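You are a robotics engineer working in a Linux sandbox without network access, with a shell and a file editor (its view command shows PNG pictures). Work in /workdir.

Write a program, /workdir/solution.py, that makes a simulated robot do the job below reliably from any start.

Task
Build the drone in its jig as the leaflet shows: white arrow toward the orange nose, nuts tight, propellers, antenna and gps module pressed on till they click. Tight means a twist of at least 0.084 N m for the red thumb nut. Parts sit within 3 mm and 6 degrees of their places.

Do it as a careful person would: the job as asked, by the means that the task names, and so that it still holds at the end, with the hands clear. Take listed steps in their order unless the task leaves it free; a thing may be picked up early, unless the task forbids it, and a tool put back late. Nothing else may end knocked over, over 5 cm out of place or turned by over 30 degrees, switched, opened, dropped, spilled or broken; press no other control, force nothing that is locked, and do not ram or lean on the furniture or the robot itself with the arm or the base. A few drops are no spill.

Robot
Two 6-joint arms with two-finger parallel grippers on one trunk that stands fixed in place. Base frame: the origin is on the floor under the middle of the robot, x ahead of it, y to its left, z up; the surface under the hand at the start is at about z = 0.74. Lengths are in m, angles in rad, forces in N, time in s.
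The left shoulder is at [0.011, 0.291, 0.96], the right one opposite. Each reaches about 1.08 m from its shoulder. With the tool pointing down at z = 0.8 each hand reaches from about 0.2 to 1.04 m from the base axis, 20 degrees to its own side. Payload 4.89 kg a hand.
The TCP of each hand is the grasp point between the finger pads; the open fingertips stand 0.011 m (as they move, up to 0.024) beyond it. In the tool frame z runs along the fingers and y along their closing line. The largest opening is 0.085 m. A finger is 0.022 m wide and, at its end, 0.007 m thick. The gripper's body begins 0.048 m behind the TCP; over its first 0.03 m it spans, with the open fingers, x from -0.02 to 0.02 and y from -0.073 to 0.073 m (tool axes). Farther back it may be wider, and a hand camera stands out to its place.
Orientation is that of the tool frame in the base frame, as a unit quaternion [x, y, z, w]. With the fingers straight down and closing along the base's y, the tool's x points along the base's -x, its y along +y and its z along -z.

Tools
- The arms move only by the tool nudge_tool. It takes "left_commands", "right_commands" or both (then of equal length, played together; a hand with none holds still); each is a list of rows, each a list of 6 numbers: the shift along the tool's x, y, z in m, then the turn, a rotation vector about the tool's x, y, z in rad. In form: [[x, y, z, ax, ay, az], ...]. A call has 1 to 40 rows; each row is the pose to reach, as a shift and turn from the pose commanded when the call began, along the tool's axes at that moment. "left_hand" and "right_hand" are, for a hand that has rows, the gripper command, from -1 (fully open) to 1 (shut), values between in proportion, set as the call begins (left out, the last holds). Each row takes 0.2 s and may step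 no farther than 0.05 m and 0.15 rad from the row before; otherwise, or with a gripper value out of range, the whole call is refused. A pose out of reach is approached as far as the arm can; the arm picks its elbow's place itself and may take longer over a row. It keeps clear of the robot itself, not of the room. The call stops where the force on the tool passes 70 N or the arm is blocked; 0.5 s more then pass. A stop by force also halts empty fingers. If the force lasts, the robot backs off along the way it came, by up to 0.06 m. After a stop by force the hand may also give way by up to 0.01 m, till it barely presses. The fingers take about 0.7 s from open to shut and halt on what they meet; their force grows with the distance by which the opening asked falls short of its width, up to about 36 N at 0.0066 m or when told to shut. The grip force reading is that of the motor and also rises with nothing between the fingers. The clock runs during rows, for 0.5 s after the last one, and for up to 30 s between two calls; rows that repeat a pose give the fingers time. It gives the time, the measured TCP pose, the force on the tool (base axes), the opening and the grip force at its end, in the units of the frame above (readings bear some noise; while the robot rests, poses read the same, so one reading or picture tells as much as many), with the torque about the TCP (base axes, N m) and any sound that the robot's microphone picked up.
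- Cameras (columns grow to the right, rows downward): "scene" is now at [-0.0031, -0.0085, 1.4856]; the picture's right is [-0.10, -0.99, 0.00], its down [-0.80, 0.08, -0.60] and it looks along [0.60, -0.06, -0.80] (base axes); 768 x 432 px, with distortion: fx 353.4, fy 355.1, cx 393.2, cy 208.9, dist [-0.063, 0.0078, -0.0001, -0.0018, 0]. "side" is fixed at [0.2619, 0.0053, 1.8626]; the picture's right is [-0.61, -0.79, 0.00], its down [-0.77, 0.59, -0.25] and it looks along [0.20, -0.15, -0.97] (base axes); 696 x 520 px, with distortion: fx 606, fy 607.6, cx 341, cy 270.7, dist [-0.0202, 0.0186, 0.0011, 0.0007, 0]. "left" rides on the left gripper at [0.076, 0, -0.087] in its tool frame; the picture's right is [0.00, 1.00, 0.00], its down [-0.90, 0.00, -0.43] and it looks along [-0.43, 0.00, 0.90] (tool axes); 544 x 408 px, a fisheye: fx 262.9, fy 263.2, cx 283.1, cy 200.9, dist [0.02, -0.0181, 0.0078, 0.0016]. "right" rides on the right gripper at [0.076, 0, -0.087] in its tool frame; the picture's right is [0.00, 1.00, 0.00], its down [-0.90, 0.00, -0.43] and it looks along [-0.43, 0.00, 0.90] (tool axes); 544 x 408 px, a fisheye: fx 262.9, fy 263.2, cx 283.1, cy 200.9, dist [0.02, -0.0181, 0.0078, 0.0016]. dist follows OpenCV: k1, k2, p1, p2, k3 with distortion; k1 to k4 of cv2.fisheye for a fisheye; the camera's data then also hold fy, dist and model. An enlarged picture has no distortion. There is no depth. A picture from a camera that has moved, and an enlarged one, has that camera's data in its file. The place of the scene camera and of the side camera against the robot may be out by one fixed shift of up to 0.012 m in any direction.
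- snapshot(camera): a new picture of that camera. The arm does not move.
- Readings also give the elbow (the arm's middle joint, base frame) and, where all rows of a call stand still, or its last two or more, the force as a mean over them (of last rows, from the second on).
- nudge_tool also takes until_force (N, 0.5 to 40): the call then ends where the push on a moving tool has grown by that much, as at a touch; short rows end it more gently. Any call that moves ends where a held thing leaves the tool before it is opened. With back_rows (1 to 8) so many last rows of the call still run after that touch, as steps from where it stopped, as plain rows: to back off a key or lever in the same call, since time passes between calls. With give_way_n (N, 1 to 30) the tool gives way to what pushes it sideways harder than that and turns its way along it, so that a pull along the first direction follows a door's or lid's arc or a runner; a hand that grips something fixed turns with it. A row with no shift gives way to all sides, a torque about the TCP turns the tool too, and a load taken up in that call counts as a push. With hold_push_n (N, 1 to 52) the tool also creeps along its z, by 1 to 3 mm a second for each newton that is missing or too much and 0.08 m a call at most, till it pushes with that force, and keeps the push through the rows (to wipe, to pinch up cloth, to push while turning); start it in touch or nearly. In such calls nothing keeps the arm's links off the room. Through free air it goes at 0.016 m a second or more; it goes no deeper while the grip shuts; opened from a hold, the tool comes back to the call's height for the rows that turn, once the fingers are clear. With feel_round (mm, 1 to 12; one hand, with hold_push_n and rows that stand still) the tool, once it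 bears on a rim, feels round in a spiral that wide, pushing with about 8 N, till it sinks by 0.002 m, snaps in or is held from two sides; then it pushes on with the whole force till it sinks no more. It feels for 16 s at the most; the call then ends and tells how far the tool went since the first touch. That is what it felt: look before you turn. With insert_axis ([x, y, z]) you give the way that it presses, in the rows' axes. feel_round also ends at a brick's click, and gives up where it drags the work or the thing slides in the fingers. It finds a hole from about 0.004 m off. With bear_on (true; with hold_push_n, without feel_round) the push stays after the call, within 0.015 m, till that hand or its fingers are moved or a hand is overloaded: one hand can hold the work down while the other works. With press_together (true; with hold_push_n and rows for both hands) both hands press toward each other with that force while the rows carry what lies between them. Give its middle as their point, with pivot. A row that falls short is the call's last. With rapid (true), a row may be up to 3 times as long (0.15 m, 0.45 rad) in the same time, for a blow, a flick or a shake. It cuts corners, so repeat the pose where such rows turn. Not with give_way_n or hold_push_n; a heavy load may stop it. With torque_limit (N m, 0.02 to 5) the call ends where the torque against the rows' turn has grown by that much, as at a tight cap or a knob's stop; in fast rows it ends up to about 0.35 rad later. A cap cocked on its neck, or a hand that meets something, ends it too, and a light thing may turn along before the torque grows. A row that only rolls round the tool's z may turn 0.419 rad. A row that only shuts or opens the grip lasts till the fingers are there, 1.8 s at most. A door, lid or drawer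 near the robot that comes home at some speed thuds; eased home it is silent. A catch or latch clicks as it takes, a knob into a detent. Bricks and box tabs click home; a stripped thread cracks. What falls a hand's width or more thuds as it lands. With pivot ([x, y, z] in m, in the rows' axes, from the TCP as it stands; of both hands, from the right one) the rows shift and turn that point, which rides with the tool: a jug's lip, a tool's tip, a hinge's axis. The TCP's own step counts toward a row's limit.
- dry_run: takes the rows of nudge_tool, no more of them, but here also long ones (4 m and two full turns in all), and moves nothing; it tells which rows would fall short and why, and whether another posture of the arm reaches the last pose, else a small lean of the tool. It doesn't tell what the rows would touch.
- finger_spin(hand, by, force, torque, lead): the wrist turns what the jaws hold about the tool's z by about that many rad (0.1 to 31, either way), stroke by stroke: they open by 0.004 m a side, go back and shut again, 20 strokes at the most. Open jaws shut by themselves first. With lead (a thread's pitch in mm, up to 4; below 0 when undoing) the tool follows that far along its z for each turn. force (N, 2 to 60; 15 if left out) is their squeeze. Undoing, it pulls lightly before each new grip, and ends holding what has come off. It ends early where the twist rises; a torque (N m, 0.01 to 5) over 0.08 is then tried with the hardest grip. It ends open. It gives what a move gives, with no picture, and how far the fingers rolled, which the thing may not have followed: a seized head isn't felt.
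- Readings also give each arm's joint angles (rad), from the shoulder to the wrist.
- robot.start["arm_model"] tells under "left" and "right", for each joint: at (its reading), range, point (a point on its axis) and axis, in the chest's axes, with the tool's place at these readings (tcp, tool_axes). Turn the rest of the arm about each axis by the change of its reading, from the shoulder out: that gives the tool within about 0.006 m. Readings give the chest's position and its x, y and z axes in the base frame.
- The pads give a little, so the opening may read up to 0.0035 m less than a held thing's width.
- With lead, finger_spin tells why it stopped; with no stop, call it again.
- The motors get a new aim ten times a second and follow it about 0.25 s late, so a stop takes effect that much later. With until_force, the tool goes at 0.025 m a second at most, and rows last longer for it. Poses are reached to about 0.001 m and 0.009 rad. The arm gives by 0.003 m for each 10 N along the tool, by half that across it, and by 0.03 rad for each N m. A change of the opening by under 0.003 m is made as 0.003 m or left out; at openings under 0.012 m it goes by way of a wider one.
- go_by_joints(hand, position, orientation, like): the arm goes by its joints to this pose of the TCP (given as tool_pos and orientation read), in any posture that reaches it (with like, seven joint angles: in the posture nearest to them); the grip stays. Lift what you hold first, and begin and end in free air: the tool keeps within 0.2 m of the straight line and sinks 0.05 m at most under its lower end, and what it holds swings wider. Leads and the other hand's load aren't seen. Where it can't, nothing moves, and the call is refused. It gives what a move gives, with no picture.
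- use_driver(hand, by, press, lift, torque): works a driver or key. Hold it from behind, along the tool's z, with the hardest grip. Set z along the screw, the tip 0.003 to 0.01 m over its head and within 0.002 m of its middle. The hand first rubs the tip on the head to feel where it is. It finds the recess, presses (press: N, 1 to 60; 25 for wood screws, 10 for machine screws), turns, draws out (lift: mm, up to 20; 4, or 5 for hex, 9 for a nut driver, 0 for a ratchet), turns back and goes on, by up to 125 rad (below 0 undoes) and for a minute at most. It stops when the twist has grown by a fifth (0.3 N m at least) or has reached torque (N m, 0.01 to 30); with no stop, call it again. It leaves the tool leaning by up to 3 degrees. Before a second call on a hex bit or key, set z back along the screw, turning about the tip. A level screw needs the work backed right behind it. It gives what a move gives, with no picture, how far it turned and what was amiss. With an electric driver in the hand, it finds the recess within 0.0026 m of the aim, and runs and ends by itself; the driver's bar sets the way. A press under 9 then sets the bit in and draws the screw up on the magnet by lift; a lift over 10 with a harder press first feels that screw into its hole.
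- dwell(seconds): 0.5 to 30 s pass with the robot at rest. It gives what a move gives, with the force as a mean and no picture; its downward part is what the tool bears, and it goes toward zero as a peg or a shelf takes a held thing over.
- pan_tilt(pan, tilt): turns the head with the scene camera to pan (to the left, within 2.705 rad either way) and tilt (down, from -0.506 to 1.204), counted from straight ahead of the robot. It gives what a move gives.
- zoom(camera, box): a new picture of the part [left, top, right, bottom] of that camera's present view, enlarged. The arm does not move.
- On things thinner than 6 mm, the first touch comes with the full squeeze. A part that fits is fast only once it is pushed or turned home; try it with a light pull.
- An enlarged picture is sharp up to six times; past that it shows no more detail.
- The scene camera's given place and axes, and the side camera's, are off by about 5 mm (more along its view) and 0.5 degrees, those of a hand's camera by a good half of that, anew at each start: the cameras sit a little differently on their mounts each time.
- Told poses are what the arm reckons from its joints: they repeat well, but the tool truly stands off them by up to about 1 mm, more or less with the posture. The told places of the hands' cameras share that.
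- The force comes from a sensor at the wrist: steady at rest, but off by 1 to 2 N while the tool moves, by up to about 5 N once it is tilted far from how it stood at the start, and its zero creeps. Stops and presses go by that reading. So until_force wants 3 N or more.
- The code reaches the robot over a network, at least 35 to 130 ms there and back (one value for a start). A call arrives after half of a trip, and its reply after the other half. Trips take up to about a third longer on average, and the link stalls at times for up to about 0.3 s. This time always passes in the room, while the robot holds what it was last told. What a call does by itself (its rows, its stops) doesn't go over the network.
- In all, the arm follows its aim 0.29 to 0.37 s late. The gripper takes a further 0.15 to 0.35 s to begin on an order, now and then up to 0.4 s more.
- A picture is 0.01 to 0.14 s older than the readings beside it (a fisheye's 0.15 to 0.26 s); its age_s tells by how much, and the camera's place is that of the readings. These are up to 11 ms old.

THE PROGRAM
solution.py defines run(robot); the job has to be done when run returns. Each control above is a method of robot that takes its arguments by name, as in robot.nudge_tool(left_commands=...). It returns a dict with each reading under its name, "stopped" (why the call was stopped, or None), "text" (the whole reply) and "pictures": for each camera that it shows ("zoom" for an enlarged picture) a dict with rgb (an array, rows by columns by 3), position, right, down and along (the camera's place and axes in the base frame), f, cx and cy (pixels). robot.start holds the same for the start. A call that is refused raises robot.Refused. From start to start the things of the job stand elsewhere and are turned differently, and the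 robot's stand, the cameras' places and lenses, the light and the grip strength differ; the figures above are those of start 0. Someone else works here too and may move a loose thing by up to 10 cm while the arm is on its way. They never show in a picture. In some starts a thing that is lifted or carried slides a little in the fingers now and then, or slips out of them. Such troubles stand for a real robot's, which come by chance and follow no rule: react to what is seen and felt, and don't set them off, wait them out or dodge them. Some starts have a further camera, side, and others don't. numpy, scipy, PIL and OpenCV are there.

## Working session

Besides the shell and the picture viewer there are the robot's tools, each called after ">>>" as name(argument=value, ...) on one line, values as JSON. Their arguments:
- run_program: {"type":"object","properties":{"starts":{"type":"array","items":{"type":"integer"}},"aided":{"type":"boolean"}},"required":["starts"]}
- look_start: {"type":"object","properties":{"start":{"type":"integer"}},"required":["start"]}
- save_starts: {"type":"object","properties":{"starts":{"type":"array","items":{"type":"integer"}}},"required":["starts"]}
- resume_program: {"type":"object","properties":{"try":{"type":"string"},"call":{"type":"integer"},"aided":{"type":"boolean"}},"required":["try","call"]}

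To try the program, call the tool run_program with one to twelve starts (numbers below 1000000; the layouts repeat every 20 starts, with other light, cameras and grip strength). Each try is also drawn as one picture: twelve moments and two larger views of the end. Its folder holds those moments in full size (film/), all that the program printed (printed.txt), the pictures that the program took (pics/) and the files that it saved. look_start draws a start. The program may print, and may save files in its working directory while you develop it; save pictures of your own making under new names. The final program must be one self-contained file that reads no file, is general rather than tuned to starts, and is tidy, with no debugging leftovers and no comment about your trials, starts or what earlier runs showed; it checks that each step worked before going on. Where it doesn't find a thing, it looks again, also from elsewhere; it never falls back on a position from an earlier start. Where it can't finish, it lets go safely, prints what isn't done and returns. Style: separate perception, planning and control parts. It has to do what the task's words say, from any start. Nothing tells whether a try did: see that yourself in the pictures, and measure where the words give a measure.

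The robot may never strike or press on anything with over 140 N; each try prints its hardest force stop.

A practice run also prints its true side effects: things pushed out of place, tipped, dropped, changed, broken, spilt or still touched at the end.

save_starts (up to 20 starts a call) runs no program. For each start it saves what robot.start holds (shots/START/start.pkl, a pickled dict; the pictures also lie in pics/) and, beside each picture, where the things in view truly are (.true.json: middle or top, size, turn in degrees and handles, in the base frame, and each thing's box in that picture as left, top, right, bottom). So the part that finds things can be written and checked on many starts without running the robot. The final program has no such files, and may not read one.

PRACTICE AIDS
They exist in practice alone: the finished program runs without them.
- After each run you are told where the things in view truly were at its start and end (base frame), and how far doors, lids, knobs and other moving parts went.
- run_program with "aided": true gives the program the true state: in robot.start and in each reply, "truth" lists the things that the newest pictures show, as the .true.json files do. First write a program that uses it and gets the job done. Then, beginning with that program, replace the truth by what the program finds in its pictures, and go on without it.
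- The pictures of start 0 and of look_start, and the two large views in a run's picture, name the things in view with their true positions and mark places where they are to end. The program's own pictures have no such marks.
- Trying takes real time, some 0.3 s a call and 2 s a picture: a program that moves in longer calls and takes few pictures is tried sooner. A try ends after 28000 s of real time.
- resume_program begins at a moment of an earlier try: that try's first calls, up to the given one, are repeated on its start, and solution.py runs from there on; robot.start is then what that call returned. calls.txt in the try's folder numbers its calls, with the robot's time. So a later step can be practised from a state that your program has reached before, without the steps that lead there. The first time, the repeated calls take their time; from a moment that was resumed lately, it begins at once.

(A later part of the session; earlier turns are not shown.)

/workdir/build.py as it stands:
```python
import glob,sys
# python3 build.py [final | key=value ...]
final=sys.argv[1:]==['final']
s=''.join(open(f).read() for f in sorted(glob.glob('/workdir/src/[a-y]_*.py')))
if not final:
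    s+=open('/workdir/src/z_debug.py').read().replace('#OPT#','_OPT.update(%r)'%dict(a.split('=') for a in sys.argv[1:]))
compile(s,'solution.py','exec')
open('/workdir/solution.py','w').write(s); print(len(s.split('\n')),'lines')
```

>>> run_program(starts=[72,73,74,75,76,77,78,79,80,81,82,83])

```text
start 72: the program ran to its end; ended at 1070 s after 575 calls; force stops 0; side effects: none; picture: runs/024_start72/film.png
truly, at the start (base frame, m): motor arm middle [0.645, 0.163, 0.771], turned 102.0 degrees; motor arm middle [0.706, -0.031, 0.766], turned -93.0 degrees; motor arm middle [0.8, 0.172, 0.771], turned -124.0 degrees; motor arm middle [0.892, 0.137, 0.771], turned 73.0 degrees; silver clamp plate middle [0.91, -0.2, 0.76], turned -90.0 degrees; blue speed controller middle [0.738, -0.162, 0.754], turned -154.0 degrees; green flight controller middle [0.73, -0.27, 0.754], turned -15.0 degrees; orange camera pod middle [0.818, -0.198, 0.762], turned -90.0 degrees; teal tail mount middle [0.81, -0.277, 0.762], turned 17.0 degrees; top plate middle [0.91, -0.302, 0.762], turned -90.0 degrees; red thumb nut middle [0.635, 0.0, 0.755], turned 176.0 degrees; red thumb nut middle [0.64, -0.189, 0.755], turned -35.0 degrees; red thumb nut middle [0.67, -0.13, 0.755], turned -87.0 degrees; red thumb nut middle [0.641, -0.309, 0.755], turned -117.0 degrees; white gps module middle [0.733, -0.318, 0.757], turned -90.0 degrees; push-in antenna middle [0.67, -0.392, 0.784], turned -90.0 degrees
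truly, at the end (base frame, m): motor arm middle [0.842, 0.028, 0.771], turned 46.0 degrees; motor arm middle [0.749, 0.026, 0.771], turned 137.0 degrees; motor arm middle [0.842, -0.066, 0.771], turned -45.0 degrees; motor arm middle [0.749, -0.066, 0.771], turned -135.0 degrees; silver clamp plate middle [0.796, -0.019, 0.769], turned 0.0 degrees; blue speed controller middle [0.8, -0.019, 0.775], turned -90.0 degrees; green flight controller middle [0.796, -0.019, 0.784], turned -90.0 degrees; orange camera pod middle [0.749, -0.019, 0.782], turned -90.0 degrees; teal tail mount middle [0.839, -0.019, 0.782], turned -90.0 degrees; top plate middle [0.797, -0.019, 0.798], turned -90.0 degrees; red thumb nut middle [0.764, 0.013, 0.802], turned 131.0 degrees; red thumb nut middle [0.828, -0.051, 0.802], turned -82.0 degrees; red thumb nut middle [0.764, -0.051, 0.802], turned -128.0 degrees; red thumb nut middle [0.828, 0.013, 0.802], turned -117.0 degrees; white gps module middle [0.797, -0.019, 0.804], turned -90.0 degrees; push-in antenna middle [0.847, -0.019, 0.813], turned -60.0 degrees
The drone is built.

start 73: the program ran to its end; ended at 1147 s after 617 calls; force stops 0; side effects: none; picture: runs/024_start73/film.png
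truly, at the start (base frame, m): motor arm middle [0.48, 0.054, 0.763], turned 59.0 degrees; motor arm middle [0.627, 0.052, 0.771], turned 93.0 degrees; motor arm middle [0.67, 0.088, 0.771], turned 90.0 degrees; motor arm middle [0.728, -0.127, 0.766], turned 87.0 degrees; silver clamp plate middle [0.76, -0.3, 0.76], turned -90.0 degrees; blue speed controller middle [0.582, -0.23, 0.754], turned -7.0 degrees; green flight controller middle [0.583, -0.355, 0.754], turned -90.0 degrees; orange camera pod middle [0.67, -0.242, 0.762], turned 104.0 degrees; teal tail mount middle [0.665, -0.4, 0.762], turned -90.0 degrees; top plate middle [0.76, -0.402, 0.762], turned -90.0 degrees; red thumb nut middle [0.537, -0.02, 0.755], turned 14.0 degrees; red thumb nut middle [0.557, -0.13, 0.755], turned 49.0 degrees; red thumb nut middle [0.507, -0.21, 0.755], turned 92.0 degrees; red thumb nut middle [0.538, -0.313, 0.755], turned -26.0 degrees; white gps module middle [0.583, -0.418, 0.757], turned -90.0 degrees; push-in antenna middle [0.52, -0.492, 0.784], turned -90.0 degrees
truly, at the end (base frame, m): motor arm middle [0.6, -0.168, 0.771], turned -133.0 degrees; motor arm middle [0.597, -0.075, 0.771], turned 138.0 degrees; motor arm middle [0.69, -0.072, 0.771], turned 46.0 degrees; motor arm middle [0.693, -0.165, 0.771], turned -44.0 degrees; silver clamp plate middle [0.645, -0.12, 0.769], turned -89.0 degrees; blue speed controller middle [0.65, -0.119, 0.775], turned -89.0 degrees; green flight controller middle [0.646, -0.119, 0.784], turned -89.0 degrees; orange camera pod middle [0.599, -0.121, 0.782], turned -89.0 degrees; teal tail mount middle [0.688, -0.119, 0.782], turned -88.0 degrees; top plate middle [0.646, -0.12, 0.798], turned -89.0 degrees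; red thumb nut middle [0.677, -0.087, 0.802], turned -33.0 degrees; red thumb nut middle [0.614, -0.152, 0.802], turned -14.0 degrees; red thumb nut middle [0.613, -0.088, 0.802], turned 33.0 degrees; red thumb nut middle [0.678, -0.151, 0.802], turned -48.0 degrees; white gps module middle [0.646, -0.12, 0.804], turned -89.0 degrees; push-in antenna middle [0.696, -0.119, 0.813], turned -59.0 degrees
The drone is built.

start 74: the program ran to its end; ended at 1143 s after 585 calls; force stops 0; side effects: none; picture: runs/024_start74/film.png
truly, at the start (base frame, m): motor arm middle [0.654, 0.131, 0.766], turned -99.0 degrees; motor arm middle [0.676, 0.269, 0.766], turned -59.0 degrees; motor arm middle [0.82, 0.238, 0.771], turned 90.0 degrees; motor arm middle [0.925, 0.16, 0.771], turned -53.0 degrees; silver clamp plate middle [0.91, -0.15, 0.76], turned -90.0 degrees; blue speed controller middle [0.739, -0.091, 0.754], turned -5.0 degrees; green flight controller middle [0.717, -0.177, 0.754], turned -81.0 degrees; orange camera pod middle [0.817, -0.129, 0.762], turned 13.0 degrees; teal tail mount middle [0.814, -0.25, 0.762], turned -90.0 degrees; top plate middle [0.91, -0.252, 0.762], turned -90.0 degrees; red thumb nut middle [0.745, 0.133, 0.755], turned 27.0 degrees; red thumb nut middle [0.712, 0.07, 0.755], turned 15.0 degrees; red thumb nut middle [0.766, -0.041, 0.755], turned 180.0 degrees; red thumb nut middle [0.692, -0.285, 0.755], turned 171.0 degrees; white gps module middle [0.765, -0.29, 0.757], turned -179.0 degrees; push-in antenna middle [0.67, -0.342, 0.784], turned -90.0 degrees
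truly, at the end (base frame, m): motor arm middle [0.749, 0.077, 0.771], turned 136.0 degrees; motor arm middle [0.842, 0.078, 0.771], turned 47.0 degrees; motor arm middle [0.75, -0.016, 0.771], turned -134.0 degrees; motor arm middle [0.842, -0.015, 0.771], turned -45.0 degrees; silver clamp plate middle [0.796, 0.031, 0.769], turned 0.0 degrees; blue speed controller middle [0.8, 0.031, 0.775], turned -91.0 degrees; green flight controller middle [0.796, 0.031, 0.784], turned -91.0 degrees; orange camera pod middle [0.749, 0.031, 0.782], turned -90.0 degrees; teal tail mount middle [0.839, 0.031, 0.782], turned -90.0 degrees; top plate middle [0.797, 0.03, 0.798], turned -90.0 degrees; red thumb nut middle [0.828, 0.063, 0.802], turned -40.0 degrees; red thumb nut middle [0.764, 0.063, 0.802], turned -38.0 degrees; red thumb nut middle [0.764, -0.001, 0.802], turned 109.0 degrees; red thumb nut middle [0.828, -0.001, 0.802], turned 121.0 degrees; white gps module middle [0.797, 0.03, 0.804], turned 180.0 degrees; push-in antenna middle [0.847, 0.031, 0.813], turned 49.0 degrees
The drone is built.

start 75: the program ran to its end; ended at 1152 s after 606 calls; force stops 0; side effects: none; picture: runs/024_start75/film.png
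truly, at the start (base frame, m): motor arm middle [0.607, 0.263, 0.771], turned -31.0 degrees; motor arm middle [0.695, 0.288, 0.771], turned 90.0 degrees; motor arm middle [0.769, 0.248, 0.771], turned 131.0 degrees; motor arm middle [0.876, 0.186, 0.766], turned -106.0 degrees; silver clamp plate middle [0.86, -0.1, 0.76], turned -90.0 degrees; blue speed controller middle [0.687, -0.082, 0.754], turned -90.0 degrees; green flight controller middle [0.683, -0.155, 0.754], turned -90.0 degrees; orange camera pod middle [0.769, -0.072, 0.762], turned -118.0 degrees; teal tail mount middle [0.766, -0.19, 0.762], turned 80.0 degrees; top plate middle [0.86, -0.202, 0.762], turned -90.0 degrees; red thumb nut middle [0.617, 0.172, 0.755], turned -5.0 degrees; red thumb nut middle [0.701, 0.01, 0.755], turned 34.0 degrees; red thumb nut middle [0.657, 0.008, 0.755], turned 96.0 degrees; red thumb nut middle [0.619, -0.137, 0.755], turned 2.0 degrees; white gps module middle [0.706, -0.219, 0.757], turned 94.0 degrees; push-in antenna middle [0.62, -0.292, 0.784], turned -90.0 degrees
truly, at the end (base frame, m): motor arm middle [0.698, 0.125, 0.771], turned 135.0 degrees; motor arm middle [0.791, 0.126, 0.771], turned 47.0 degrees; motor arm middle [0.699, 0.033, 0.771], turned -135.0 degrees; motor arm middle [0.791, 0.033, 0.771], turned -45.0 degrees; silver clamp plate middle [0.745, 0.08, 0.769], turned -90.0 degrees; blue speed controller middle [0.749, 0.079, 0.775], turned -90.0 degrees; green flight controller middle [0.745, 0.079, 0.784], turned -90.0 degrees; orange camera pod middle [0.698, 0.079, 0.782], turned -90.0 degrees; teal tail mount middle [0.788, 0.079, 0.782], turned -90.0 degrees; top plate middle [0.746, 0.079, 0.798], turned -90.0 degrees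; red thumb nut middle [0.777, 0.111, 0.802], turned -26.0 degrees; red thumb nut middle [0.713, 0.047, 0.802], turned 8.0 degrees; red thumb nut middle [0.713, 0.111, 0.802], turned 47.0 degrees; red thumb nut middle [0.777, 0.047, 0.802], turned -11.0 degrees; white gps module middle [0.746, 0.079, 0.804], turned 90.0 degrees; push-in antenna middle [0.796, 0.079, 0.813], turned -60.0 degrees
The drone is built.

start 76: the program ran to its end; ended at 1138 s after 560 calls; force stops 0; side effects: none; picture: runs/024_start76/film.png
truly, at the start (base frame, m): motor arm middle [0.503, 0.0, 0.766], turned -71.0 degrees; motor arm middle [0.491, 0.109, 0.766], turned 28.0 degrees; motor arm middle [0.515, 0.217, 0.766], turned 167.0 degrees; motor arm middle [0.692, 0.125, 0.771], turned -60.0 degrees; silver clamp plate middle [0.71, -0.2, 0.76], turned -90.0 degrees; blue speed controller middle [0.537, -0.182, 0.754], turned -90.0 degrees; green flight controller middle [0.533, -0.255, 0.754], turned -90.0 degrees; orange camera pod middle [0.602, -0.197, 0.762], turned -99.0 degrees; teal tail mount middle [0.615, -0.3, 0.762], turned -90.0 degrees; top plate middle [0.71, -0.302, 0.762], turned -90.0 degrees; red thumb nut middle [0.481, -0.286, 0.755], turned -98.0 degrees; red thumb nut middle [0.47, -0.125, 0.755], turned -104.0 degrees; red thumb nut middle [0.55, -0.128, 0.755], turned 144.0 degrees; red thumb nut middle [0.482, -0.207, 0.755], turned -86.0 degrees; white gps module middle [0.533, -0.318, 0.757], turned -90.0 degrees; push-in antenna middle [0.47, -0.392, 0.784], turned -90.0 degrees
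truly, at the end (base frame, m): motor arm middle [0.548, 0.025, 0.771], turned 136.0 degrees; motor arm middle [0.548, -0.067, 0.771], turned -135.0 degrees; motor arm middle [0.641, -0.067, 0.771], turned -45.0 degrees; motor arm middle [0.641, 0.026, 0.771], turned 45.0 degrees; silver clamp plate middle [0.595, -0.021, 0.769], turned -90.0 degrees; blue speed controller middle [0.599, -0.021, 0.775], turned -91.0 degrees; green flight controller middle [0.595, -0.021, 0.784], turned -91.0 degrees; orange camera pod middle [0.548, -0.02, 0.782], turned -90.0 degrees; teal tail mount middle [0.638, -0.021, 0.782], turned -90.0 degrees; top plate middle [0.595, -0.02, 0.798], turned -90.0 degrees; red thumb nut middle [0.627, -0.052, 0.802], turned -115.0 degrees; red thumb nut middle [0.563, 0.012, 0.802], turned -143.0 degrees; red thumb nut middle [0.563, -0.052, 0.802], turned 84.0 degrees; red thumb nut middle [0.627, 0.012, 0.802], turned -84.0 degrees; white gps module middle [0.595, -0.02, 0.804], turned -90.0 degrees; push-in antenna middle [0.646, -0.021, 0.813], turned -60.0 degrees
The drone is built.

start 77: the program ran to its end; ended at 1137 s after 557 calls; force stops 0; side effects: none; picture: runs/024_start77/film.png
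truly, at the start (base frame, m): motor arm middle [0.587, -0.011, 0.766], turned 124.0 degrees; motor arm middle [0.645, 0.138, 0.771], turned 90.0 degrees; motor arm middle [0.726, 0.195, 0.766], turned -113.0 degrees; motor arm middle [0.816, 0.023, 0.766], turned -84.0 degrees; silver clamp plate middle [0.81, -0.25, 0.76], turned -90.0 degrees; blue speed controller middle [0.637, -0.232, 0.754], turned -90.0 degrees; green flight controller middle [0.623, -0.297, 0.754], turned 54.0 degrees; orange camera pod middle [0.718, -0.208, 0.762], turned 52.0 degrees; teal tail mount middle [0.7, -0.338, 0.762], turned -98.0 degrees; top plate middle [0.81, -0.352, 0.762], turned -90.0 degrees; red thumb nut middle [0.728, -0.146, 0.755], turned -177.0 degrees; red thumb nut middle [0.548, -0.083, 0.755], turned -175.0 degrees; red thumb nut middle [0.539, -0.151, 0.755], turned 94.0 degrees; red thumb nut middle [0.568, -0.323, 0.755], turned -79.0 degrees; white gps module middle [0.633, -0.368, 0.757], turned -90.0 degrees; push-in antenna middle [0.57, -0.442, 0.784], turned -90.0 degrees
truly, at the end (base frame, m): motor arm middle [0.65, -0.117, 0.771], turned -134.0 degrees; motor arm middle [0.649, -0.025, 0.771], turned 137.0 degrees; motor arm middle [0.742, -0.116, 0.771], turned -45.0 degrees; motor arm middle [0.741, -0.023, 0.771], turned 47.0 degrees; silver clamp plate middle [0.696, -0.07, 0.769], turned -90.0 degrees; blue speed controller middle [0.7, -0.07, 0.775], turned -90.0 degrees; green flight controller middle [0.696, -0.07, 0.784], turned -90.0 degrees; orange camera pod middle [0.649, -0.07, 0.782], turned -90.0 degrees; teal tail mount middle [0.739, -0.07, 0.782], turned -89.0 degrees; top plate middle [0.697, -0.07, 0.798], turned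 -90.0 degrees; red thumb nut middle [0.728, -0.102, 0.802], turned 166.0 degrees; red thumb nut middle [0.664, -0.102, 0.802], turned 142.0 degrees; red thumb nut middle [0.664, -0.038, 0.802], turned 46.0 degrees; red thumb nut middle [0.728, -0.038, 0.802], turned -97.0 degrees; white gps module middle [0.697, -0.07, 0.804], turned -90.0 degrees; push-in antenna middle [0.747, -0.07, 0.813], turned -59.0 degrees
The drone is built.

start 78: the program ran to its end; ended at 1153 s after 575 calls; force stops 0; side effects: none; picture: runs/024_start78/film.png
truly, at the start (base frame, m): motor arm middle [0.668, 0.121, 0.766], turned 157.0 degrees; motor arm middle [0.579, 0.021, 0.766], turned -62.0 degrees; motor arm middle [0.601, 0.245, 0.771], turned 97.0 degrees; motor arm middle [0.797, 0.102, 0.766], turned -67.0 degrees; silver clamp plate middle [0.81, -0.15, 0.76], turned -90.0 degrees; blue speed controller middle [0.637, -0.132, 0.754], turned -90.0 degrees; green flight controller middle [0.633, -0.205, 0.754], turned -90.0 degrees; orange camera pod middle [0.715, -0.118, 0.762], turned 73.0 degrees; teal tail mount middle [0.714, -0.25, 0.762], turned 109.0 degrees; top plate middle [0.81, -0.252, 0.762], turned -90.0 degrees; red thumb nut middle [0.537, -0.162, 0.755], turned -170.0 degrees; red thumb nut middle [0.649, -0.073, 0.755], turned 100.0 degrees; red thumb nut middle [0.58, -0.2, 0.755], turned 131.0 degrees; red thumb nut middle [0.592, -0.296, 0.755], turned 52.0 degrees; white gps module middle [0.72, -0.427, 0.747], turned 82.0 degrees; push-in antenna middle [0.57, -0.342, 0.784], turned -90.0 degrees
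truly, at the end (base frame, m): motor arm middle [0.649, 0.076, 0.771], turned 135.0 degrees; motor arm middle [0.649, -0.016, 0.771], turned -136.0 degrees; motor arm middle [0.742, -0.017, 0.771], turned -46.0 degrees; motor arm middle [0.742, 0.077, 0.771], turned 47.0 degrees; silver clamp plate middle [0.696, 0.03, 0.769], turned -90.0 degrees; blue speed controller middle [0.7, 0.029, 0.775], turned -90.0 degrees; green flight controller middle [0.696, 0.03, 0.784], turned -90.0 degrees; orange camera pod middle [0.649, 0.029, 0.782], turned -90.0 degrees; teal tail mount middle [0.739, 0.029, 0.782], turned -90.0 degrees; top plate middle [0.697, 0.029, 0.798], turned -90.0 degrees; red thumb nut middle [0.728, -0.003, 0.802], turned 174.0 degrees; red thumb nut middle [0.664, -0.003, 0.802], turned 53.0 degrees; red thumb nut middle [0.664, 0.061, 0.802], turned 89.0 degrees; red thumb nut middle [0.728, 0.061, 0.802], turned 6.0 degrees; white gps module middle [0.697, 0.029, 0.804], turned 180.0 degrees; push-in antenna middle [0.747, 0.029, 0.813], turned -60.0 degrees
The drone is built.

start 79: the program ran to its end; ended at 1131 s after 579 calls; force stops 0; side effects: none; picture: runs/024_start79/film.png
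truly, at the start (base frame, m): motor arm middle [0.545, 0.079, 0.766], turned -1.0 degrees; motor arm middle [0.529, 0.174, 0.771], turned -49.0 degrees; motor arm middle [0.671, 0.135, 0.766], turned 173.0 degrees; motor arm middle [0.79, 0.04, 0.766], turned 99.0 degrees; silver clamp plate middle [0.76, -0.2, 0.76], turned -90.0 degrees; blue speed controller middle [0.571, -0.148, 0.754], turned 0.0 degrees; green flight controller middle [0.844, -0.334, 0.744], turned -107.0 degrees; orange camera pod middle [0.662, -0.138, 0.762], turned 113.0 degrees; teal tail mount middle [0.664, -0.3, 0.762], turned -90.0 degrees; top plate middle [0.76, -0.302, 0.762], turned -90.0 degrees; red thumb nut middle [0.54, -0.271, 0.755], turned -80.0 degrees; red thumb nut middle [0.494, -0.218, 0.755], turned 117.0 degrees; red thumb nut middle [0.505, -0.134, 0.755], turned 170.0 degrees; red thumb nut middle [0.516, -0.178, 0.755], turned 131.0 degrees; white gps module middle [0.596, -0.261, 0.757], turned 118.0 degrees; push-in antenna middle [0.52, -0.392, 0.784], turned -90.0 degrees
truly, at the end (base frame, m): motor arm middle [0.598, 0.025, 0.771], turned 136.0 degrees; motor arm middle [0.598, -0.067, 0.771], turned -135.0 degrees; motor arm middle [0.691, -0.067, 0.771], turned -46.0 degrees; motor arm middle [0.691, 0.026, 0.771], turned 45.0 degrees; silver clamp plate middle [0.645, -0.021, 0.769], turned -90.0 degrees; blue speed controller middle [0.648, -0.021, 0.775], turned -90.0 degrees; green flight controller middle [0.644, -0.021, 0.784], turned -90.0 degrees; orange camera pod middle [0.598, -0.02, 0.782], turned -90.0 degrees; teal tail mount middle [0.688, -0.021, 0.782], turned -90.0 degrees; top plate middle [0.645, -0.021, 0.798], turned -90.0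 degrees; red thumb nut middle [0.676, -0.053, 0.802], turned -101.0 degrees; red thumb nut middle [0.613, 0.011, 0.802], turned 99.0 degrees; red thumb nut middle [0.612, -0.053, 0.802], turned 117.0 degrees; red thumb nut middle [0.677, 0.011, 0.802], turned 140.0 degrees; white gps module middle [0.645, -0.021, 0.804], turned 89.0 degrees; push-in antenna middle [0.695, -0.021, 0.813], turned -60.0 degrees
The drone is built.

start 80: the program ran to its end; ended at 962 s after 476 calls; force stops 0; side effects: none; picture: runs/024_start80/film.png
truly, at the start (base frame, m): motor arm middle [0.425, 0.032, 0.762], turned -60.0 degrees; motor arm middle [0.456, -0.144, 0.765], turned -24.0 degrees; motor arm middle [0.512, -0.007, 0.766], turned -71.0 degrees; motor arm middle [0.694, -0.006, 0.766], turned -40.0 degrees; silver clamp plate middle [0.71, -0.3, 0.76], turned -90.0 degrees; blue speed controller middle [0.521, -0.259, 0.754], turned -147.0 degrees; green flight controller middle [0.517, -0.357, 0.754], turned -113.0 degrees; orange camera pod middle [0.618, -0.298, 0.762], turned -90.0 degrees; teal tail mount middle [0.615, -0.4, 0.762], turned -90.0 degrees; top plate middle [0.71, -0.402, 0.762], turned -90.0 degrees; red thumb nut middle [0.608, -0.189, 0.755], turned -61.0 degrees; red thumb nut middle [0.443, -0.323, 0.755], turned -113.0 degrees; red thumb nut middle [0.46, -0.371, 0.755], turned -90.0 degrees; red thumb nut middle [0.578, -0.219, 0.755], turned 23.0 degrees; white gps module middle [0.513, -0.431, 0.757], turned -88.0 degrees; push-in antenna middle [0.47, -0.492, 0.784], turned -90.0 degrees
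truly, at the end (base frame, m): motor arm middle [0.425, 0.032, 0.762], turned -60.0 degrees; motor arm middle [0.456, -0.144, 0.765], turned -24.0 degrees; motor arm middle [0.512, -0.007, 0.766], turned -71.0 degrees; motor arm middle [0.694, -0.006, 0.766], turned -40.0 degrees; silver clamp plate middle [0.71, -0.3, 0.76], turned -90.0 degrees; blue speed controller middle [0.521, -0.259, 0.754], turned -147.0 degrees; green flight controller middle [0.517, -0.357, 0.754], turned -113.0 degrees; orange camera pod middle [0.618, -0.298, 0.762], turned -90.0 degrees; teal tail mount middle [0.615, -0.4, 0.762], turned -90.0 degrees; top plate middle [0.71, -0.402, 0.762], turned -90.0 degrees; red thumb nut middle [0.608, -0.189, 0.755], turned -61.0 degrees; red thumb nut middle [0.443, -0.323, 0.755], turned -113.0 degrees; red thumb nut middle [0.46, -0.371, 0.755], turned -90.0 degrees; red thumb nut middle [0.578, -0.219, 0.755], turned 23.0 degrees; white gps module middle [0.513, -0.431, 0.757], turned -88.0 degrees; push-in antenna middle [0.47, -0.492, 0.784], turned -90.0 degrees
Giving up: too many mishaps in a row. Not mounted: 4 motor arm, 1 clam

start 81: the program ran to its end; ended at 1151 s after 583 calls; force stops 0; side effects: none; picture: runs/024_start81/film.png
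truly, at the start (base frame, m): motor arm middle [0.716, 0.011, 0.766], turned -6.0 degrees; motor arm middle [0.745, 0.138, 0.771], turned 90.0 degrees; motor arm middle [0.799, 0.188, 0.766], turned -89.0 degrees; motor arm middle [0.915, 0.169, 0.766], turned 156.0 degrees; silver clamp plate middle [0.91, -0.25, 0.76], turned -90.0 degrees; blue speed controller middle [0.712, -0.208, 0.754], turned 145.0 degrees; green flight controller middle [0.733, -0.305, 0.754], turned -90.0 degrees; orange camera pod middle [0.818, -0.248, 0.762], turned -90.0 degrees; teal tail mount middle [0.815, -0.35, 0.762], turned -90.0 degrees; top plate middle [0.91, -0.352, 0.762], turned -90.0 degrees; red thumb nut middle [0.794, -0.131, 0.755], turned 156.0 degrees; red thumb nut middle [0.692, -0.362, 0.755], turned 140.0 degrees; red thumb nut middle [0.675, -0.33, 0.755], turned 79.0 degrees; red thumb nut middle [0.645, -0.28, 0.755], turned -64.0 degrees; white gps module middle [0.733, -0.368, 0.757], turned -90.0 degrees; push-in antenna middle [0.67, -0.442, 0.784], turned -90.0 degrees
truly, at the end (base frame, m): motor arm middle [0.747, -0.024, 0.771], turned 136.0 degrees; motor arm middle [0.749, -0.117, 0.771], turned -133.0 degrees; motor arm middle [0.84, -0.022, 0.771], turned 46.0 degrees; motor arm middle [0.842, -0.115, 0.771], turned -44.0 degrees; silver clamp plate middle [0.794, -0.07, 0.769], turned -89.0 degrees; blue speed controller middle [0.799, -0.069, 0.775], turned -89.0 degrees; green flight controller middle [0.795, -0.069, 0.784], turned -89.0 degrees; orange camera pod middle [0.748, -0.069, 0.782], turned -89.0 degrees; teal tail mount middle [0.838, -0.069, 0.782], turned -89.0 degrees; top plate middle [0.795, -0.07, 0.798], turned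 -89.0 degrees; red thumb nut middle [0.827, -0.101, 0.802], turned 138.0 degrees; red thumb nut middle [0.826, -0.037, 0.802], turned 41.0 degrees; red thumb nut middle [0.762, -0.038, 0.802], turned 65.0 degrees; red thumb nut middle [0.763, -0.102, 0.802], turned -108.0 degrees; white gps module middle [0.795, -0.07, 0.804], turned -90.0 degrees; push-in antenna middle [0.846, -0.069, 0.812], turned -60.0 degrees
The drone is built.

start 82: the program ran to its end; ended at 1096 s after 586 calls; force stops 0; side effects: none; picture: runs/024_start82/film.png
truly, at the start (base frame, m): motor arm middle [0.55, 0.212, 0.764], turned 18.0 degrees; motor arm middle [0.573, 0.34, 0.766], turned -133.0 degrees; motor arm middle [0.72, 0.288, 0.771], turned 90.0 degrees; motor arm middle [0.804, 0.286, 0.771], turned 57.0 degrees; silver clamp plate middle [0.81, -0.1, 0.76], turned -90.0 degrees; blue speed controller middle [0.637, -0.082, 0.754], turned -90.0 degrees; green flight controller middle [0.596, -0.153, 0.754], turned -55.0 degrees; orange camera pod middle [0.718, -0.098, 0.762], turned -90.0 degrees; teal tail mount middle [0.715, -0.2, 0.762], turned 16.0 degrees; top plate middle [0.81, -0.202, 0.762], turned -90.0 degrees; red thumb nut middle [0.609, -0.02, 0.755], turned -101.0 degrees; red thumb nut middle [0.558, -0.254, 0.755], turned -34.0 degrees; red thumb nut middle [0.57, 0.015, 0.755], turned -130.0 degrees; red thumb nut middle [0.603, 0.01, 0.755], turned -108.0 degrees; white gps module middle [0.614, -0.24, 0.757], turned -44.0 degrees; push-in antenna middle [0.57, -0.292, 0.784], turned -90.0 degrees
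truly, at the end (base frame, m): motor arm middle [0.649, 0.126, 0.771], turned 135.0 degrees; motor arm middle [0.741, 0.126, 0.771], turned 45.0 degrees; motor arm middle [0.65, 0.033, 0.771], turned -134.0 degrees; motor arm middle [0.742, 0.033, 0.771], turned -45.0 degrees; silver clamp plate middle [0.696, 0.08, 0.769], turned -90.0 degrees; blue speed controller middle [0.7, 0.079, 0.775], turned -90.0 degrees; green flight controller middle [0.696, 0.079, 0.784], turned -90.0 degrees; orange camera pod middle [0.649, 0.079, 0.782], turned -90.0 degrees; teal tail mount middle [0.739, 0.079, 0.782], turned -90.0 degrees; top plate middle [0.696, 0.078, 0.798], turned -90.0 degrees; red thumb nut middle [0.727, 0.047, 0.802], turned -176.0 degrees; red thumb nut middle [0.727, 0.111, 0.802], turned -22.0 degrees; red thumb nut middle [0.663, 0.047, 0.802], turned -177.0 degrees; red thumb nut middle [0.663, 0.111, 0.802], turned -115.0 degrees; white gps module middle [0.696, 0.078, 0.804], turned -90.0 degrees; push-in antenna middle [0.746, 0.079, 0.813], turned -60.0 degrees
The drone is built.

start 83: the program ran to its end; ended at 1133 s after 577 calls; force stops 0; side effects: none; picture: runs/024_start83/film.png
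truly, at the start (base frame, m): motor arm middle [0.57, 0.138, 0.771], turned 90.0 degrees; motor arm middle [0.591, -0.072, 0.766], turned 82.0 degrees; motor arm middle [0.686, 0.189, 0.766], turned -45.0 degrees; motor arm middle [0.767, 0.026, 0.766], turned -147.0 degrees; silver clamp plate middle [0.81, -0.25, 0.76], turned -90.0 degrees; blue speed controller middle [0.626, -0.225, 0.754], turned -169.0 degrees; green flight controller middle [0.617, -0.321, 0.754], turned -68.0 degrees; orange camera pod middle [0.73, -0.214, 0.762], turned -92.0 degrees; teal tail mount middle [0.714, -0.35, 0.762], turned -90.0 degrees; top plate middle [0.81, -0.352, 0.762], turned -90.0 degrees; red thumb nut middle [0.685, 0.009, 0.755], turned -84.0 degrees; red thumb nut middle [0.542, -0.14, 0.755], turned -120.0 degrees; red thumb nut middle [0.595, -0.158, 0.755], turned 112.0 degrees; red thumb nut middle [0.56, -0.369, 0.755], turned -90.0 degrees; white gps module middle [0.6, -0.389, 0.757], turned -156.0 degrees; push-in antenna middle [0.57, -0.442, 0.784], turned -90.0 degrees
truly, at the end (base frame, m): motor arm middle [0.649, -0.117, 0.771], turned -136.0 degrees; motor arm middle [0.741, -0.117, 0.771], turned -47.0 degrees; motor arm middle [0.648, -0.025, 0.771], turned 138.0 degrees; motor arm middle [0.741, -0.023, 0.771], turned 45.0 degrees; silver clamp plate middle [0.695, -0.07, 0.769], turned -89.0 degrees; blue speed controller middle [0.699, -0.071, 0.775], turned -90.0 degrees; green flight controller middle [0.695, -0.071, 0.784], turned -90.0 degrees; orange camera pod middle [0.649, -0.071, 0.782], turned -89.0 degrees; teal tail mount middle [0.739, -0.07, 0.782], turned -89.0 degrees; top plate middle [0.696, -0.071, 0.798], turned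 -90.0 degrees; red thumb nut middle [0.727, -0.038, 0.802], turned -119.0 degrees; red thumb nut middle [0.663, -0.039, 0.802], turned -171.0 degrees; red thumb nut middle [0.664, -0.103, 0.802], turned 97.0 degrees; red thumb nut middle [0.728, -0.102, 0.802], turned -104.0 degrees; white gps module middle [0.696, -0.071, 0.804], turned -180.0 degrees; push-in antenna middle [0.746, -0.07, 0.813], turned -59.0 degrees
The drone is built.
```

```bash
cd /workdir && python3 build.py final; python3 dev/sm.py 024 | cut -c1-420; grep -h AUDIT runs/024_start7[2-6]/log.txt | cut -c1-140; for s in 72 73 74 75 76 77 78 79 81 82 83; do echo -n "$s:$(grep -c 'TEXT.*snap' runs/024_start$s/log.txt) "; done
```

```text
2220 lines
024_start72 aaa^9 a^9 CEFPTO[213:gap9.2]nnn[301:gap9.3]~nGA^9 py[443:gap7.4]yp <480:pink propeller has moved> p The drone is built. cpu 25 real 2839
024_start73 aa[63:gap30.2]aEaCEFPTO[246:gap5.1]nn[307:gap8.8]nn <375:thumb nut has slipped out of fingers> n[406:gap8.7]~GApypy The drone is built. cpu 40 real 3130
024_start74 aaa^9 EaC^9 EFPT^9 OnnnnGA^9  <400:antenna has slipped out of fingers> A^32 pyy^9 p The drone is built. cpu 27 real 2914
024_start75 aaan <95:fingers met something on their way to thumb nut> nnaCEFPTOnnnn[386:gap8.4]~GA^9 pyyp[538:gap8.7] The drone is built. cpu 30 real 3088
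024_start76 aaaaa^9 CEFPTOnn[281:gap7.0]~nnGApypy The drone is built. cpu 28 real 2996
024_start77 aaaa^9 CEFPTOnnnn[338:gap9.2]GAp[427:gap8.5]ypy^9  The drone is built. cpu 24 real 2888
024_start78 aaaaCEFPTOnnn <299:thumb nut has moved> nn[357:gap10.5]~GApypy The drone is built. cpu 28 real 2964
024_start79 aaaaCEFPTOnn <259:thumb nut has moved> nn[317:gap8.4]n[358:gap8.0]~GApypy The drone is built. cpu 27 real 3016
024_start80  <25:base plate isn't seen clearly>  <61:base plate isn't seen clearly>  <97:base plate isn't seen clearly>  <133:base plate isn't seen clearly>  <169:base plate isn't seen clearly>  <203:base plate isn't seen clearly>  <237:base plate isn't seen clearly>  <271:base plate isn't seen clearly>  <305:base plate isn't seen clearly>  <339:base plate isn't seen clearly>  <373:base plate isn't seen clearly>  <40
024_start81 aaaa^17 a^17 CEFPTOnn[284:gap8.3]n[325:gap8.0]n[366:gap7.4]~GApyyp^9 [511:gap9.1] The drone is built. cpu 23 real 3048
024_start82 aaann <103:thumb nut has moved> aCEFPTOnnnnGApypy The drone is built. cpu 26 real 2845
024_start83 aaanaCEFPTOn[243:gap8.8]~nn[316:gap7.2]~n[361:gap9.7]~GApypy^9  The drone is built. cpu 22 real 3041
[525] AUDIT nut 0 tighten w12.3 -1:0.07 -4:0.08 -6:0.07 -7:0.07 -9:0.08 -11:0.08 -13:0.13
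[539] AUDIT nut 1 undo w12.3 2:-0.02 4:-0.07 6:-0.08 8:-0.07 10:-0.08 12:-0.14 14:-0.28 15:-0.39
[555] AUDIT nut 2 tighten w13.2 -2:0.07 -4:0.07 -6:0.06 -8:0.07 -10:0.06 -12:0.06 -14:0.10 -16:0.28
[569] AUDIT nut 3 undo w12.3 2:-0.03 4:-0.05 6:-0.06 8:-0.08 10:-0.06 12:-0.05 14:-0.06 16:-0.05
[568] AUDIT nut 0 tighten w12.7 -1:0.08 -4:0.09 -6:0.08 -8:0.11 -10:0.12 -11:0.10 -14:0.15
[582] AUDIT nut 1 undo w12.7 2:-0.03 4:-0.03 6:-0.03 8:-0.04 10:-0.03 12:-0.02 14:0.01 16:-0.02
[597] AUDIT nut 2 tighten w12.7 -2:0.09 -4:0.11 -6:0.11 -8:0.11 -10:0.12 -12:0.11 -14:0.09 -16:0.11
[611] AUDIT nut 3 undo w13.2 2:-0.03 4:-0.03 6:-0.04 8:-0.02 10:-0.04 12:-0.16 14:-0.28 16:-0.44
[542] AUDIT nut 0 tighten w12.7 -2:0.08 -4:0.11 -6:0.07 -8:0.10 -10:0.10 -12:0.22
[556] AUDIT nut 1 undo w12.7 2:-0.01 4:0.00 6:-0.01 8:0.00 10:-0.01 12:-0.07 14:-0.25 16:-0.35
[565] AUDIT nut 2 tighten w12.7 -2:0.12 -4:0.13
[579] AUDIT nut 3 undo w12.5 2:-0.03 4:-0.04 6:-0.04 8:-0.06 10:-0.10 12:-0.04 14:-0.05 16:-0.03
[560] AUDIT nut 0 tighten w12.3 -2:0.03 -4:0.03 -6:0.02 -8:0.00 -10:-0.01 -12:-0.01 -14:-0.04 -16:0.02
[574] AUDIT nut 1 undo w13.2 2:-0.07 4:-0.05 6:-0.05 8:-0.04 10:-0.03 12:-0.02 14:-0.03 16:-0.02
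[586] AUDIT nut 2 tighten w12.9 -2:0.05 -4:0.08 -6:0.07 -8:0.08 -10:0.13
[600] AUDIT nut 3 undo w12.3 2:-0.01 4:-0.07 6:-0.06 8:-0.08 10:-0.09 12:-0.07 14:-0.12 15:-0.30
[511] AUDIT nut 0 tighten w12.6 -2:0.13
[525] AUDIT nut 1 undo w12.6 2:-0.04 4:-0.05 6:-0.05 8:-0.05 10:-0.04 12:-0.03 14:-0.03 16:-0.03
[540] AUDIT nut 2 tighten w13.3 -2:0.10 -4:0.11 -6:0.12 -8:0.11 -10:0.09 -12:0.09 -14:0.09 -16:0.09
[554] AUDIT nut 3 undo w12.6 2:-0.04 4:-0.06 6:-0.06 8:-0.10 10:-0.10 12:-0.08 14:-0.07 16:-0.07
72:6 73:6 74:6 75:6 76:6 77:6 78:6 79:6 81:6 82:6 83:6 
```

```bash
cd /workdir && head -60 runs/024_start80/log.txt | cut -c1-200
```

```text
[1] t2 l follow<hover r5  -> (511.5,260.1,1047.1 y179.9 l6.8) F[-0.3, -0.5, 0.4] w85.0 
[2] t4 r follow<hover r7 {'right_hand': -1.0} -> (592.0,-369.7,1090.4 y180.0 l6.8) F[-0.4, -0.3, -0.6] w85.0 
[5] t6 r follow<hover r5  -> (512.0,-500.3,1050.3 y179.9 l6.8) F[-0.2, 0.0, -0.8] w85.0 
[6] t8 l follow<hover r7 {'left_hand': -1.0} -> (592.5,130.2,1090.3 y-180.0 l6.9) F[-0.6, 0.3, 0.2] w85.0 
[9] t14 l follow<hover r8  -> (552.9,-155.7,908.0 y88.4 l0.3) F[0.1, 0.3, 0.3] w85.0 
[11] t17 l follow<hover r10  -> (573.7,-118.1,877.3 y-180.0 l23.1) F[-1.3, -0.7, 0.8] w85.0 
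[13] t19 l follow<hover r5  -> (627.4,-117.8,893.9 y-179.9 l20.1) F[0.6, 1.0, -0.6] w85.0 
[15] t22 l follow<hover r10  -> (552.5,-79.2,866.8 y-88.3 l0.1) F[0.0, 0.0, 0.1] w85.0 
[16]    fit calibrate<calibrate base plate v[10] (591.4,-117.8,747.0 y180.0 l0.3) s0.66 d(-0.99 0.66 -3.01 | 0.1 -0.3 -0.0)
[16]    fit calibrate<calibrate base plate v[12] (594.6,-120.7,746.7 y179.9 l0.2) s0.81 d(-1.87 0.66 -3.33 | 0.1 -0.1 -1.5)
[16]    fit calibrate<calibrate base plate v[14] (591.9,-120.5,747.5 y-179.8 l0.3) s0.71 d(-0.21 -0.19 -2.51 | 0.1 0.2 0.2)
[16]    fit calibrate<calibrate base plate v[16] (595.8,-118.6,746.8 y-180.0 l0.3) s0.72 d(-0.52 -1.00 -3.18 | -0.3 0.2 0.0)
[16]    fit calibrate<calibrate base plate v[10, 12, 14, 16] (593.5,-118.2,750.8 y179.9 l0.1) s0.73 d(0.05 -0.11 0.12 | -0.0 -0.0 -0.0)
[17] t25 l follow<hover r11  -> (514.4,345.8,1047.0 y180.0 l7.0) F[-0.7, -0.4, 0.2] w85.0 
[18] t28 r follow<hover r8  -> (553.3,-156.8,926.2 y88.2 l0.3) F[0.0, -0.2, 0.1] w85.0 
[20] t30 r follow<hover r8  -> (572.6,-118.7,878.0 y180.0 l22.8) F[-0.9, -1.1, -1.6] w85.0 
[22] t32 r follow<hover r5  -> (627.5,-118.3,893.8 y-179.9 l20.0) F[0.8, 0.6, 1.5] w85.0 
[24] t35 r follow<hover r10  -> (552.4,-79.2,867.3 y-88.3 l0.3) F[0.1, -0.1, -0.2] w85.0 
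[25]    fit calibrate<calibrate base plate v[19] (582.8,-164.3,752.5 y164.8 l0.9) s0.17 d(-0.08 -1.99 2.49 | 0.1 0.9 0.6)
[25]    fit calibrate<calibrate base plate v[21] (588.3,-105.3,754.3 y-159.6 l3.3) s0.20 d(2.78 -0.22 4.35 | -3.3 0.5 -2.4)
[25]    fit calibrate<calibrate base plate v[23] (612.8,-162.9,747.6 y157.1 l0.4) s0.18 d(-0.77 -0.27 -2.37 | 0.4 -0.0 1.6)
[25]    fit calibrate<calibrate base plate v[25] (592.8,-108.2,744.6 y-169.2 l1.6) s0.14 d(-1.28 1.94 -5.37 | 0.7 -1.4 0.8)
[25]    fit calibrate<calibrate base plate v[19, 21, 23, 25] (582.1,-116.2,691.7 y-153.9 l13.2) s0.16 d(0.36 -0.30 -0.29 | 0.0 -0.0 -0.4)
[25] MISHAP the base plate isn't seen clearly
[25] PRINT Trying again: the base plate isn't seen clearly.
[26] t37 r set_fingers<let_go r1 {'right_hand': -1.0} -> (552.5,-79.3,867.2 y-88.3 l0.1) F[0.3, -0.1, -0.3] w85.0 
[27] t38 r follow<let_go r3  -> (552.5,-79.4,902.2 y-88.3 l0.3) F[-0.3, 0.3, -0.2] w85.0 
[28] t41 r follow<hover r10 {'right_hand': -1.0} -> (625.1,-118.0,931.2 y179.9 l0.3) F[-0.1, 0.1, -0.5] w85.0 
[29]    fit locate_carrier<find_drone base plate v[29] (592.3,-116.4,750.2 y179.9 l0.0) s0.68 d(1.22 -1.85 0.18 | 0.0 0.0 0.0)
[30] t44 r follow<hover r8 {'right_hand': -1.0} -> (593.6,-284.0,1090.7 y-179.9 l6.8) F[-0.9, 0.4, -1.1] w85.0 
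[33] t46 r follow<hover r5  -> (514.6,-413.3,1050.6 y-179.9 l6.8) F[-0.1, 0.4, -0.5] w85.0 
[34] t48 l follow<hover r7 {'left_hand': -1.0} -> (594.1,216.2,1090.1 y-179.9 l6.8) F[-0.4, 0.0, 0.0] w85.0 
[37] t76 l follow<hover r4  -> (512.0,260.3,1053.1 y-179.9 l6.8) F[-0.5, -0.2, 0.7] w85.0 
[38] t78 r follow<hover r6 {'right_hand': -1.0} -> (592.0,-370.3,1089.8 y179.6 l6.9) F[-0.3, 0.1, -0.9] w85.0 
[41] t80 r follow<hover r5  -> (512.1,-500.5,1050.6 y-179.8 l7.1) F[0.2, 0.0, -1.0] w85.0 
[42] t82 l follow<hover r7 {'left_hand': -1.0} -> (592.1,129.5,1089.7 y179.7 l6.7) F[-0.9, -0.2, 0.8] w85.0 
[45] t87 l follow<hover r8  -> (552.6,-155.1,917.6 y88.4 l0.4) F[-0.1, 0.1, 0.3] w85.0 
[47] t90 l follow<hover r10  -> (573.6,-116.2,877.4 y-179.8 l23.0) F[-1.7, -1.2, 1.2] w85.0 
[49] t92 l follow<hover r5  -> (627.3,-116.6,894.5 y179.8 l20.0) F[0.5, 0.4, -0.7] w85.0 
[51] t95 l follow<hover r8  -> (551.9,-77.9,867.1 y-88.1 l0.0) F[-0.3, 0.1, 0.1] w85.0 
[52]    fit calibrate<calibrate base plate v[46] (593.6,-118.6,750.8 y179.9 l0.1) s0.63 d(-0.35 -0.33 0.79 | 0.0 -0.1 -0.1)
[52]    fit calibrate<calibrate base plate v[48] (593.3,-118.6,750.1 y179.9 l0.2) s0.79 d(-0.05 -0.20 0.12 | -0.1 -0.2 -0.1)
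[52]    fit calibrate<calibrate base plate v[50] (593.5,-118.7,750.1 y179.9 l0.2) s0.70 d(-0.31 -0.56 0.11 | 0.2 0.2 -0.1)
[52]    fit calibrate<calibrate base plate v[52] (593.5,-118.1,749.9 y179.9 l0.2) s0.75 d(-0.21 -0.14 -0.08 | -0.2 -0.0 -0.1)
[52]    fit calibrate<calibrate base plate v[46, 48, 50, 52] (593.3,-118.2,750.0 y180.0 l0.1) s0.71 d(0.08 -0.10 0.07 | -0.0 -0.0 -0.1)
[53] t98 l follow<hover r11  -> (511.8,349.4,1047.6 y180.0 l6.8) F[-0.4, -0.4, 0.1] w85.0 
[54] t101 r follow<hover r8  -> (552.4,-156.1,931.2 y88.2 l0.1) F[0.3, 0.1, -0.2] w85.0 
[56] t103 r follow<hover r8  -> (573.3,-119.3,879.3 y179.9 l23.2) F[-0.5, -0.4, -1.8] w85.0 
[58] t105 r follow<hover r5  -> (627.9,-117.8,893.8 y-179.8 l20.4) F[0.9, 1.0, 1.0] w85.0 
[60] t108 r follow<hover r10  -> (552.2,-80.0,866.6 y-88.3 l0.2) F[0.2, 0.6, -0.4] w85.0 
[61]    fit calibrate<calibrate base plate v[55] (596.0,-128.0,750.5 y166.1 l2.0) s0.15 d(0.42 0.83 0.49 | 0.8 -1.8 3.3)
[61]    fit calibrate<calibrate base plate v[57] (586.2,-102.6,754.1 y-154.6 l4.9) s0.18 d(3.31 -1.93 4.11 | -3.6 -3.4 -0.5)
[61]    fit calibrate<calibrate base plate v[59] (590.8,-162.6,741.5 y152.4 l0.8) s0.18 d(0.11 1.19 -8.54 | -0.7 -0.4 -3.2)
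[61]    fit calibrate<calibrate base plate v[61] (590.9,-112.2,750.9 y-168.0 l0.3) s0.18 d(-0.56 -0.28 0.87 | -0.0 0.3 -3.8)
[61]    fit calibrate<calibrate base plate v[55, 57, 59, 61] (581.2,-105.2,710.7 y-152.9 l14.3) s0.18 d(-0.42 -0.74 0.26 | 0.0 0.0 -0.1)
[61] MISHAP the base plate isn't seen clearly
[61] PRINT Trying again: the base plate isn't seen clearly.
[62] t110 r set_fingers<let_go r1 {'right_hand': -1.0} -> (552.2,-80.1,866.5 y-88.4 l0.3) F[0.3, 0.3, -0.4] w85.0 
[63] t111 r follow<let_go r3  -> (551.8,-79.6,901.7 y-88.4 l0.3) F[0.0, 0.7, -0.5] w85.0 
[64] t114 r follow<hover r10 {'right_hand': -1.0} -> (625.7,-118.2,931.9 y-179.9 l0.3) F[0.0, 0.4, -0.7] w85.0 
```

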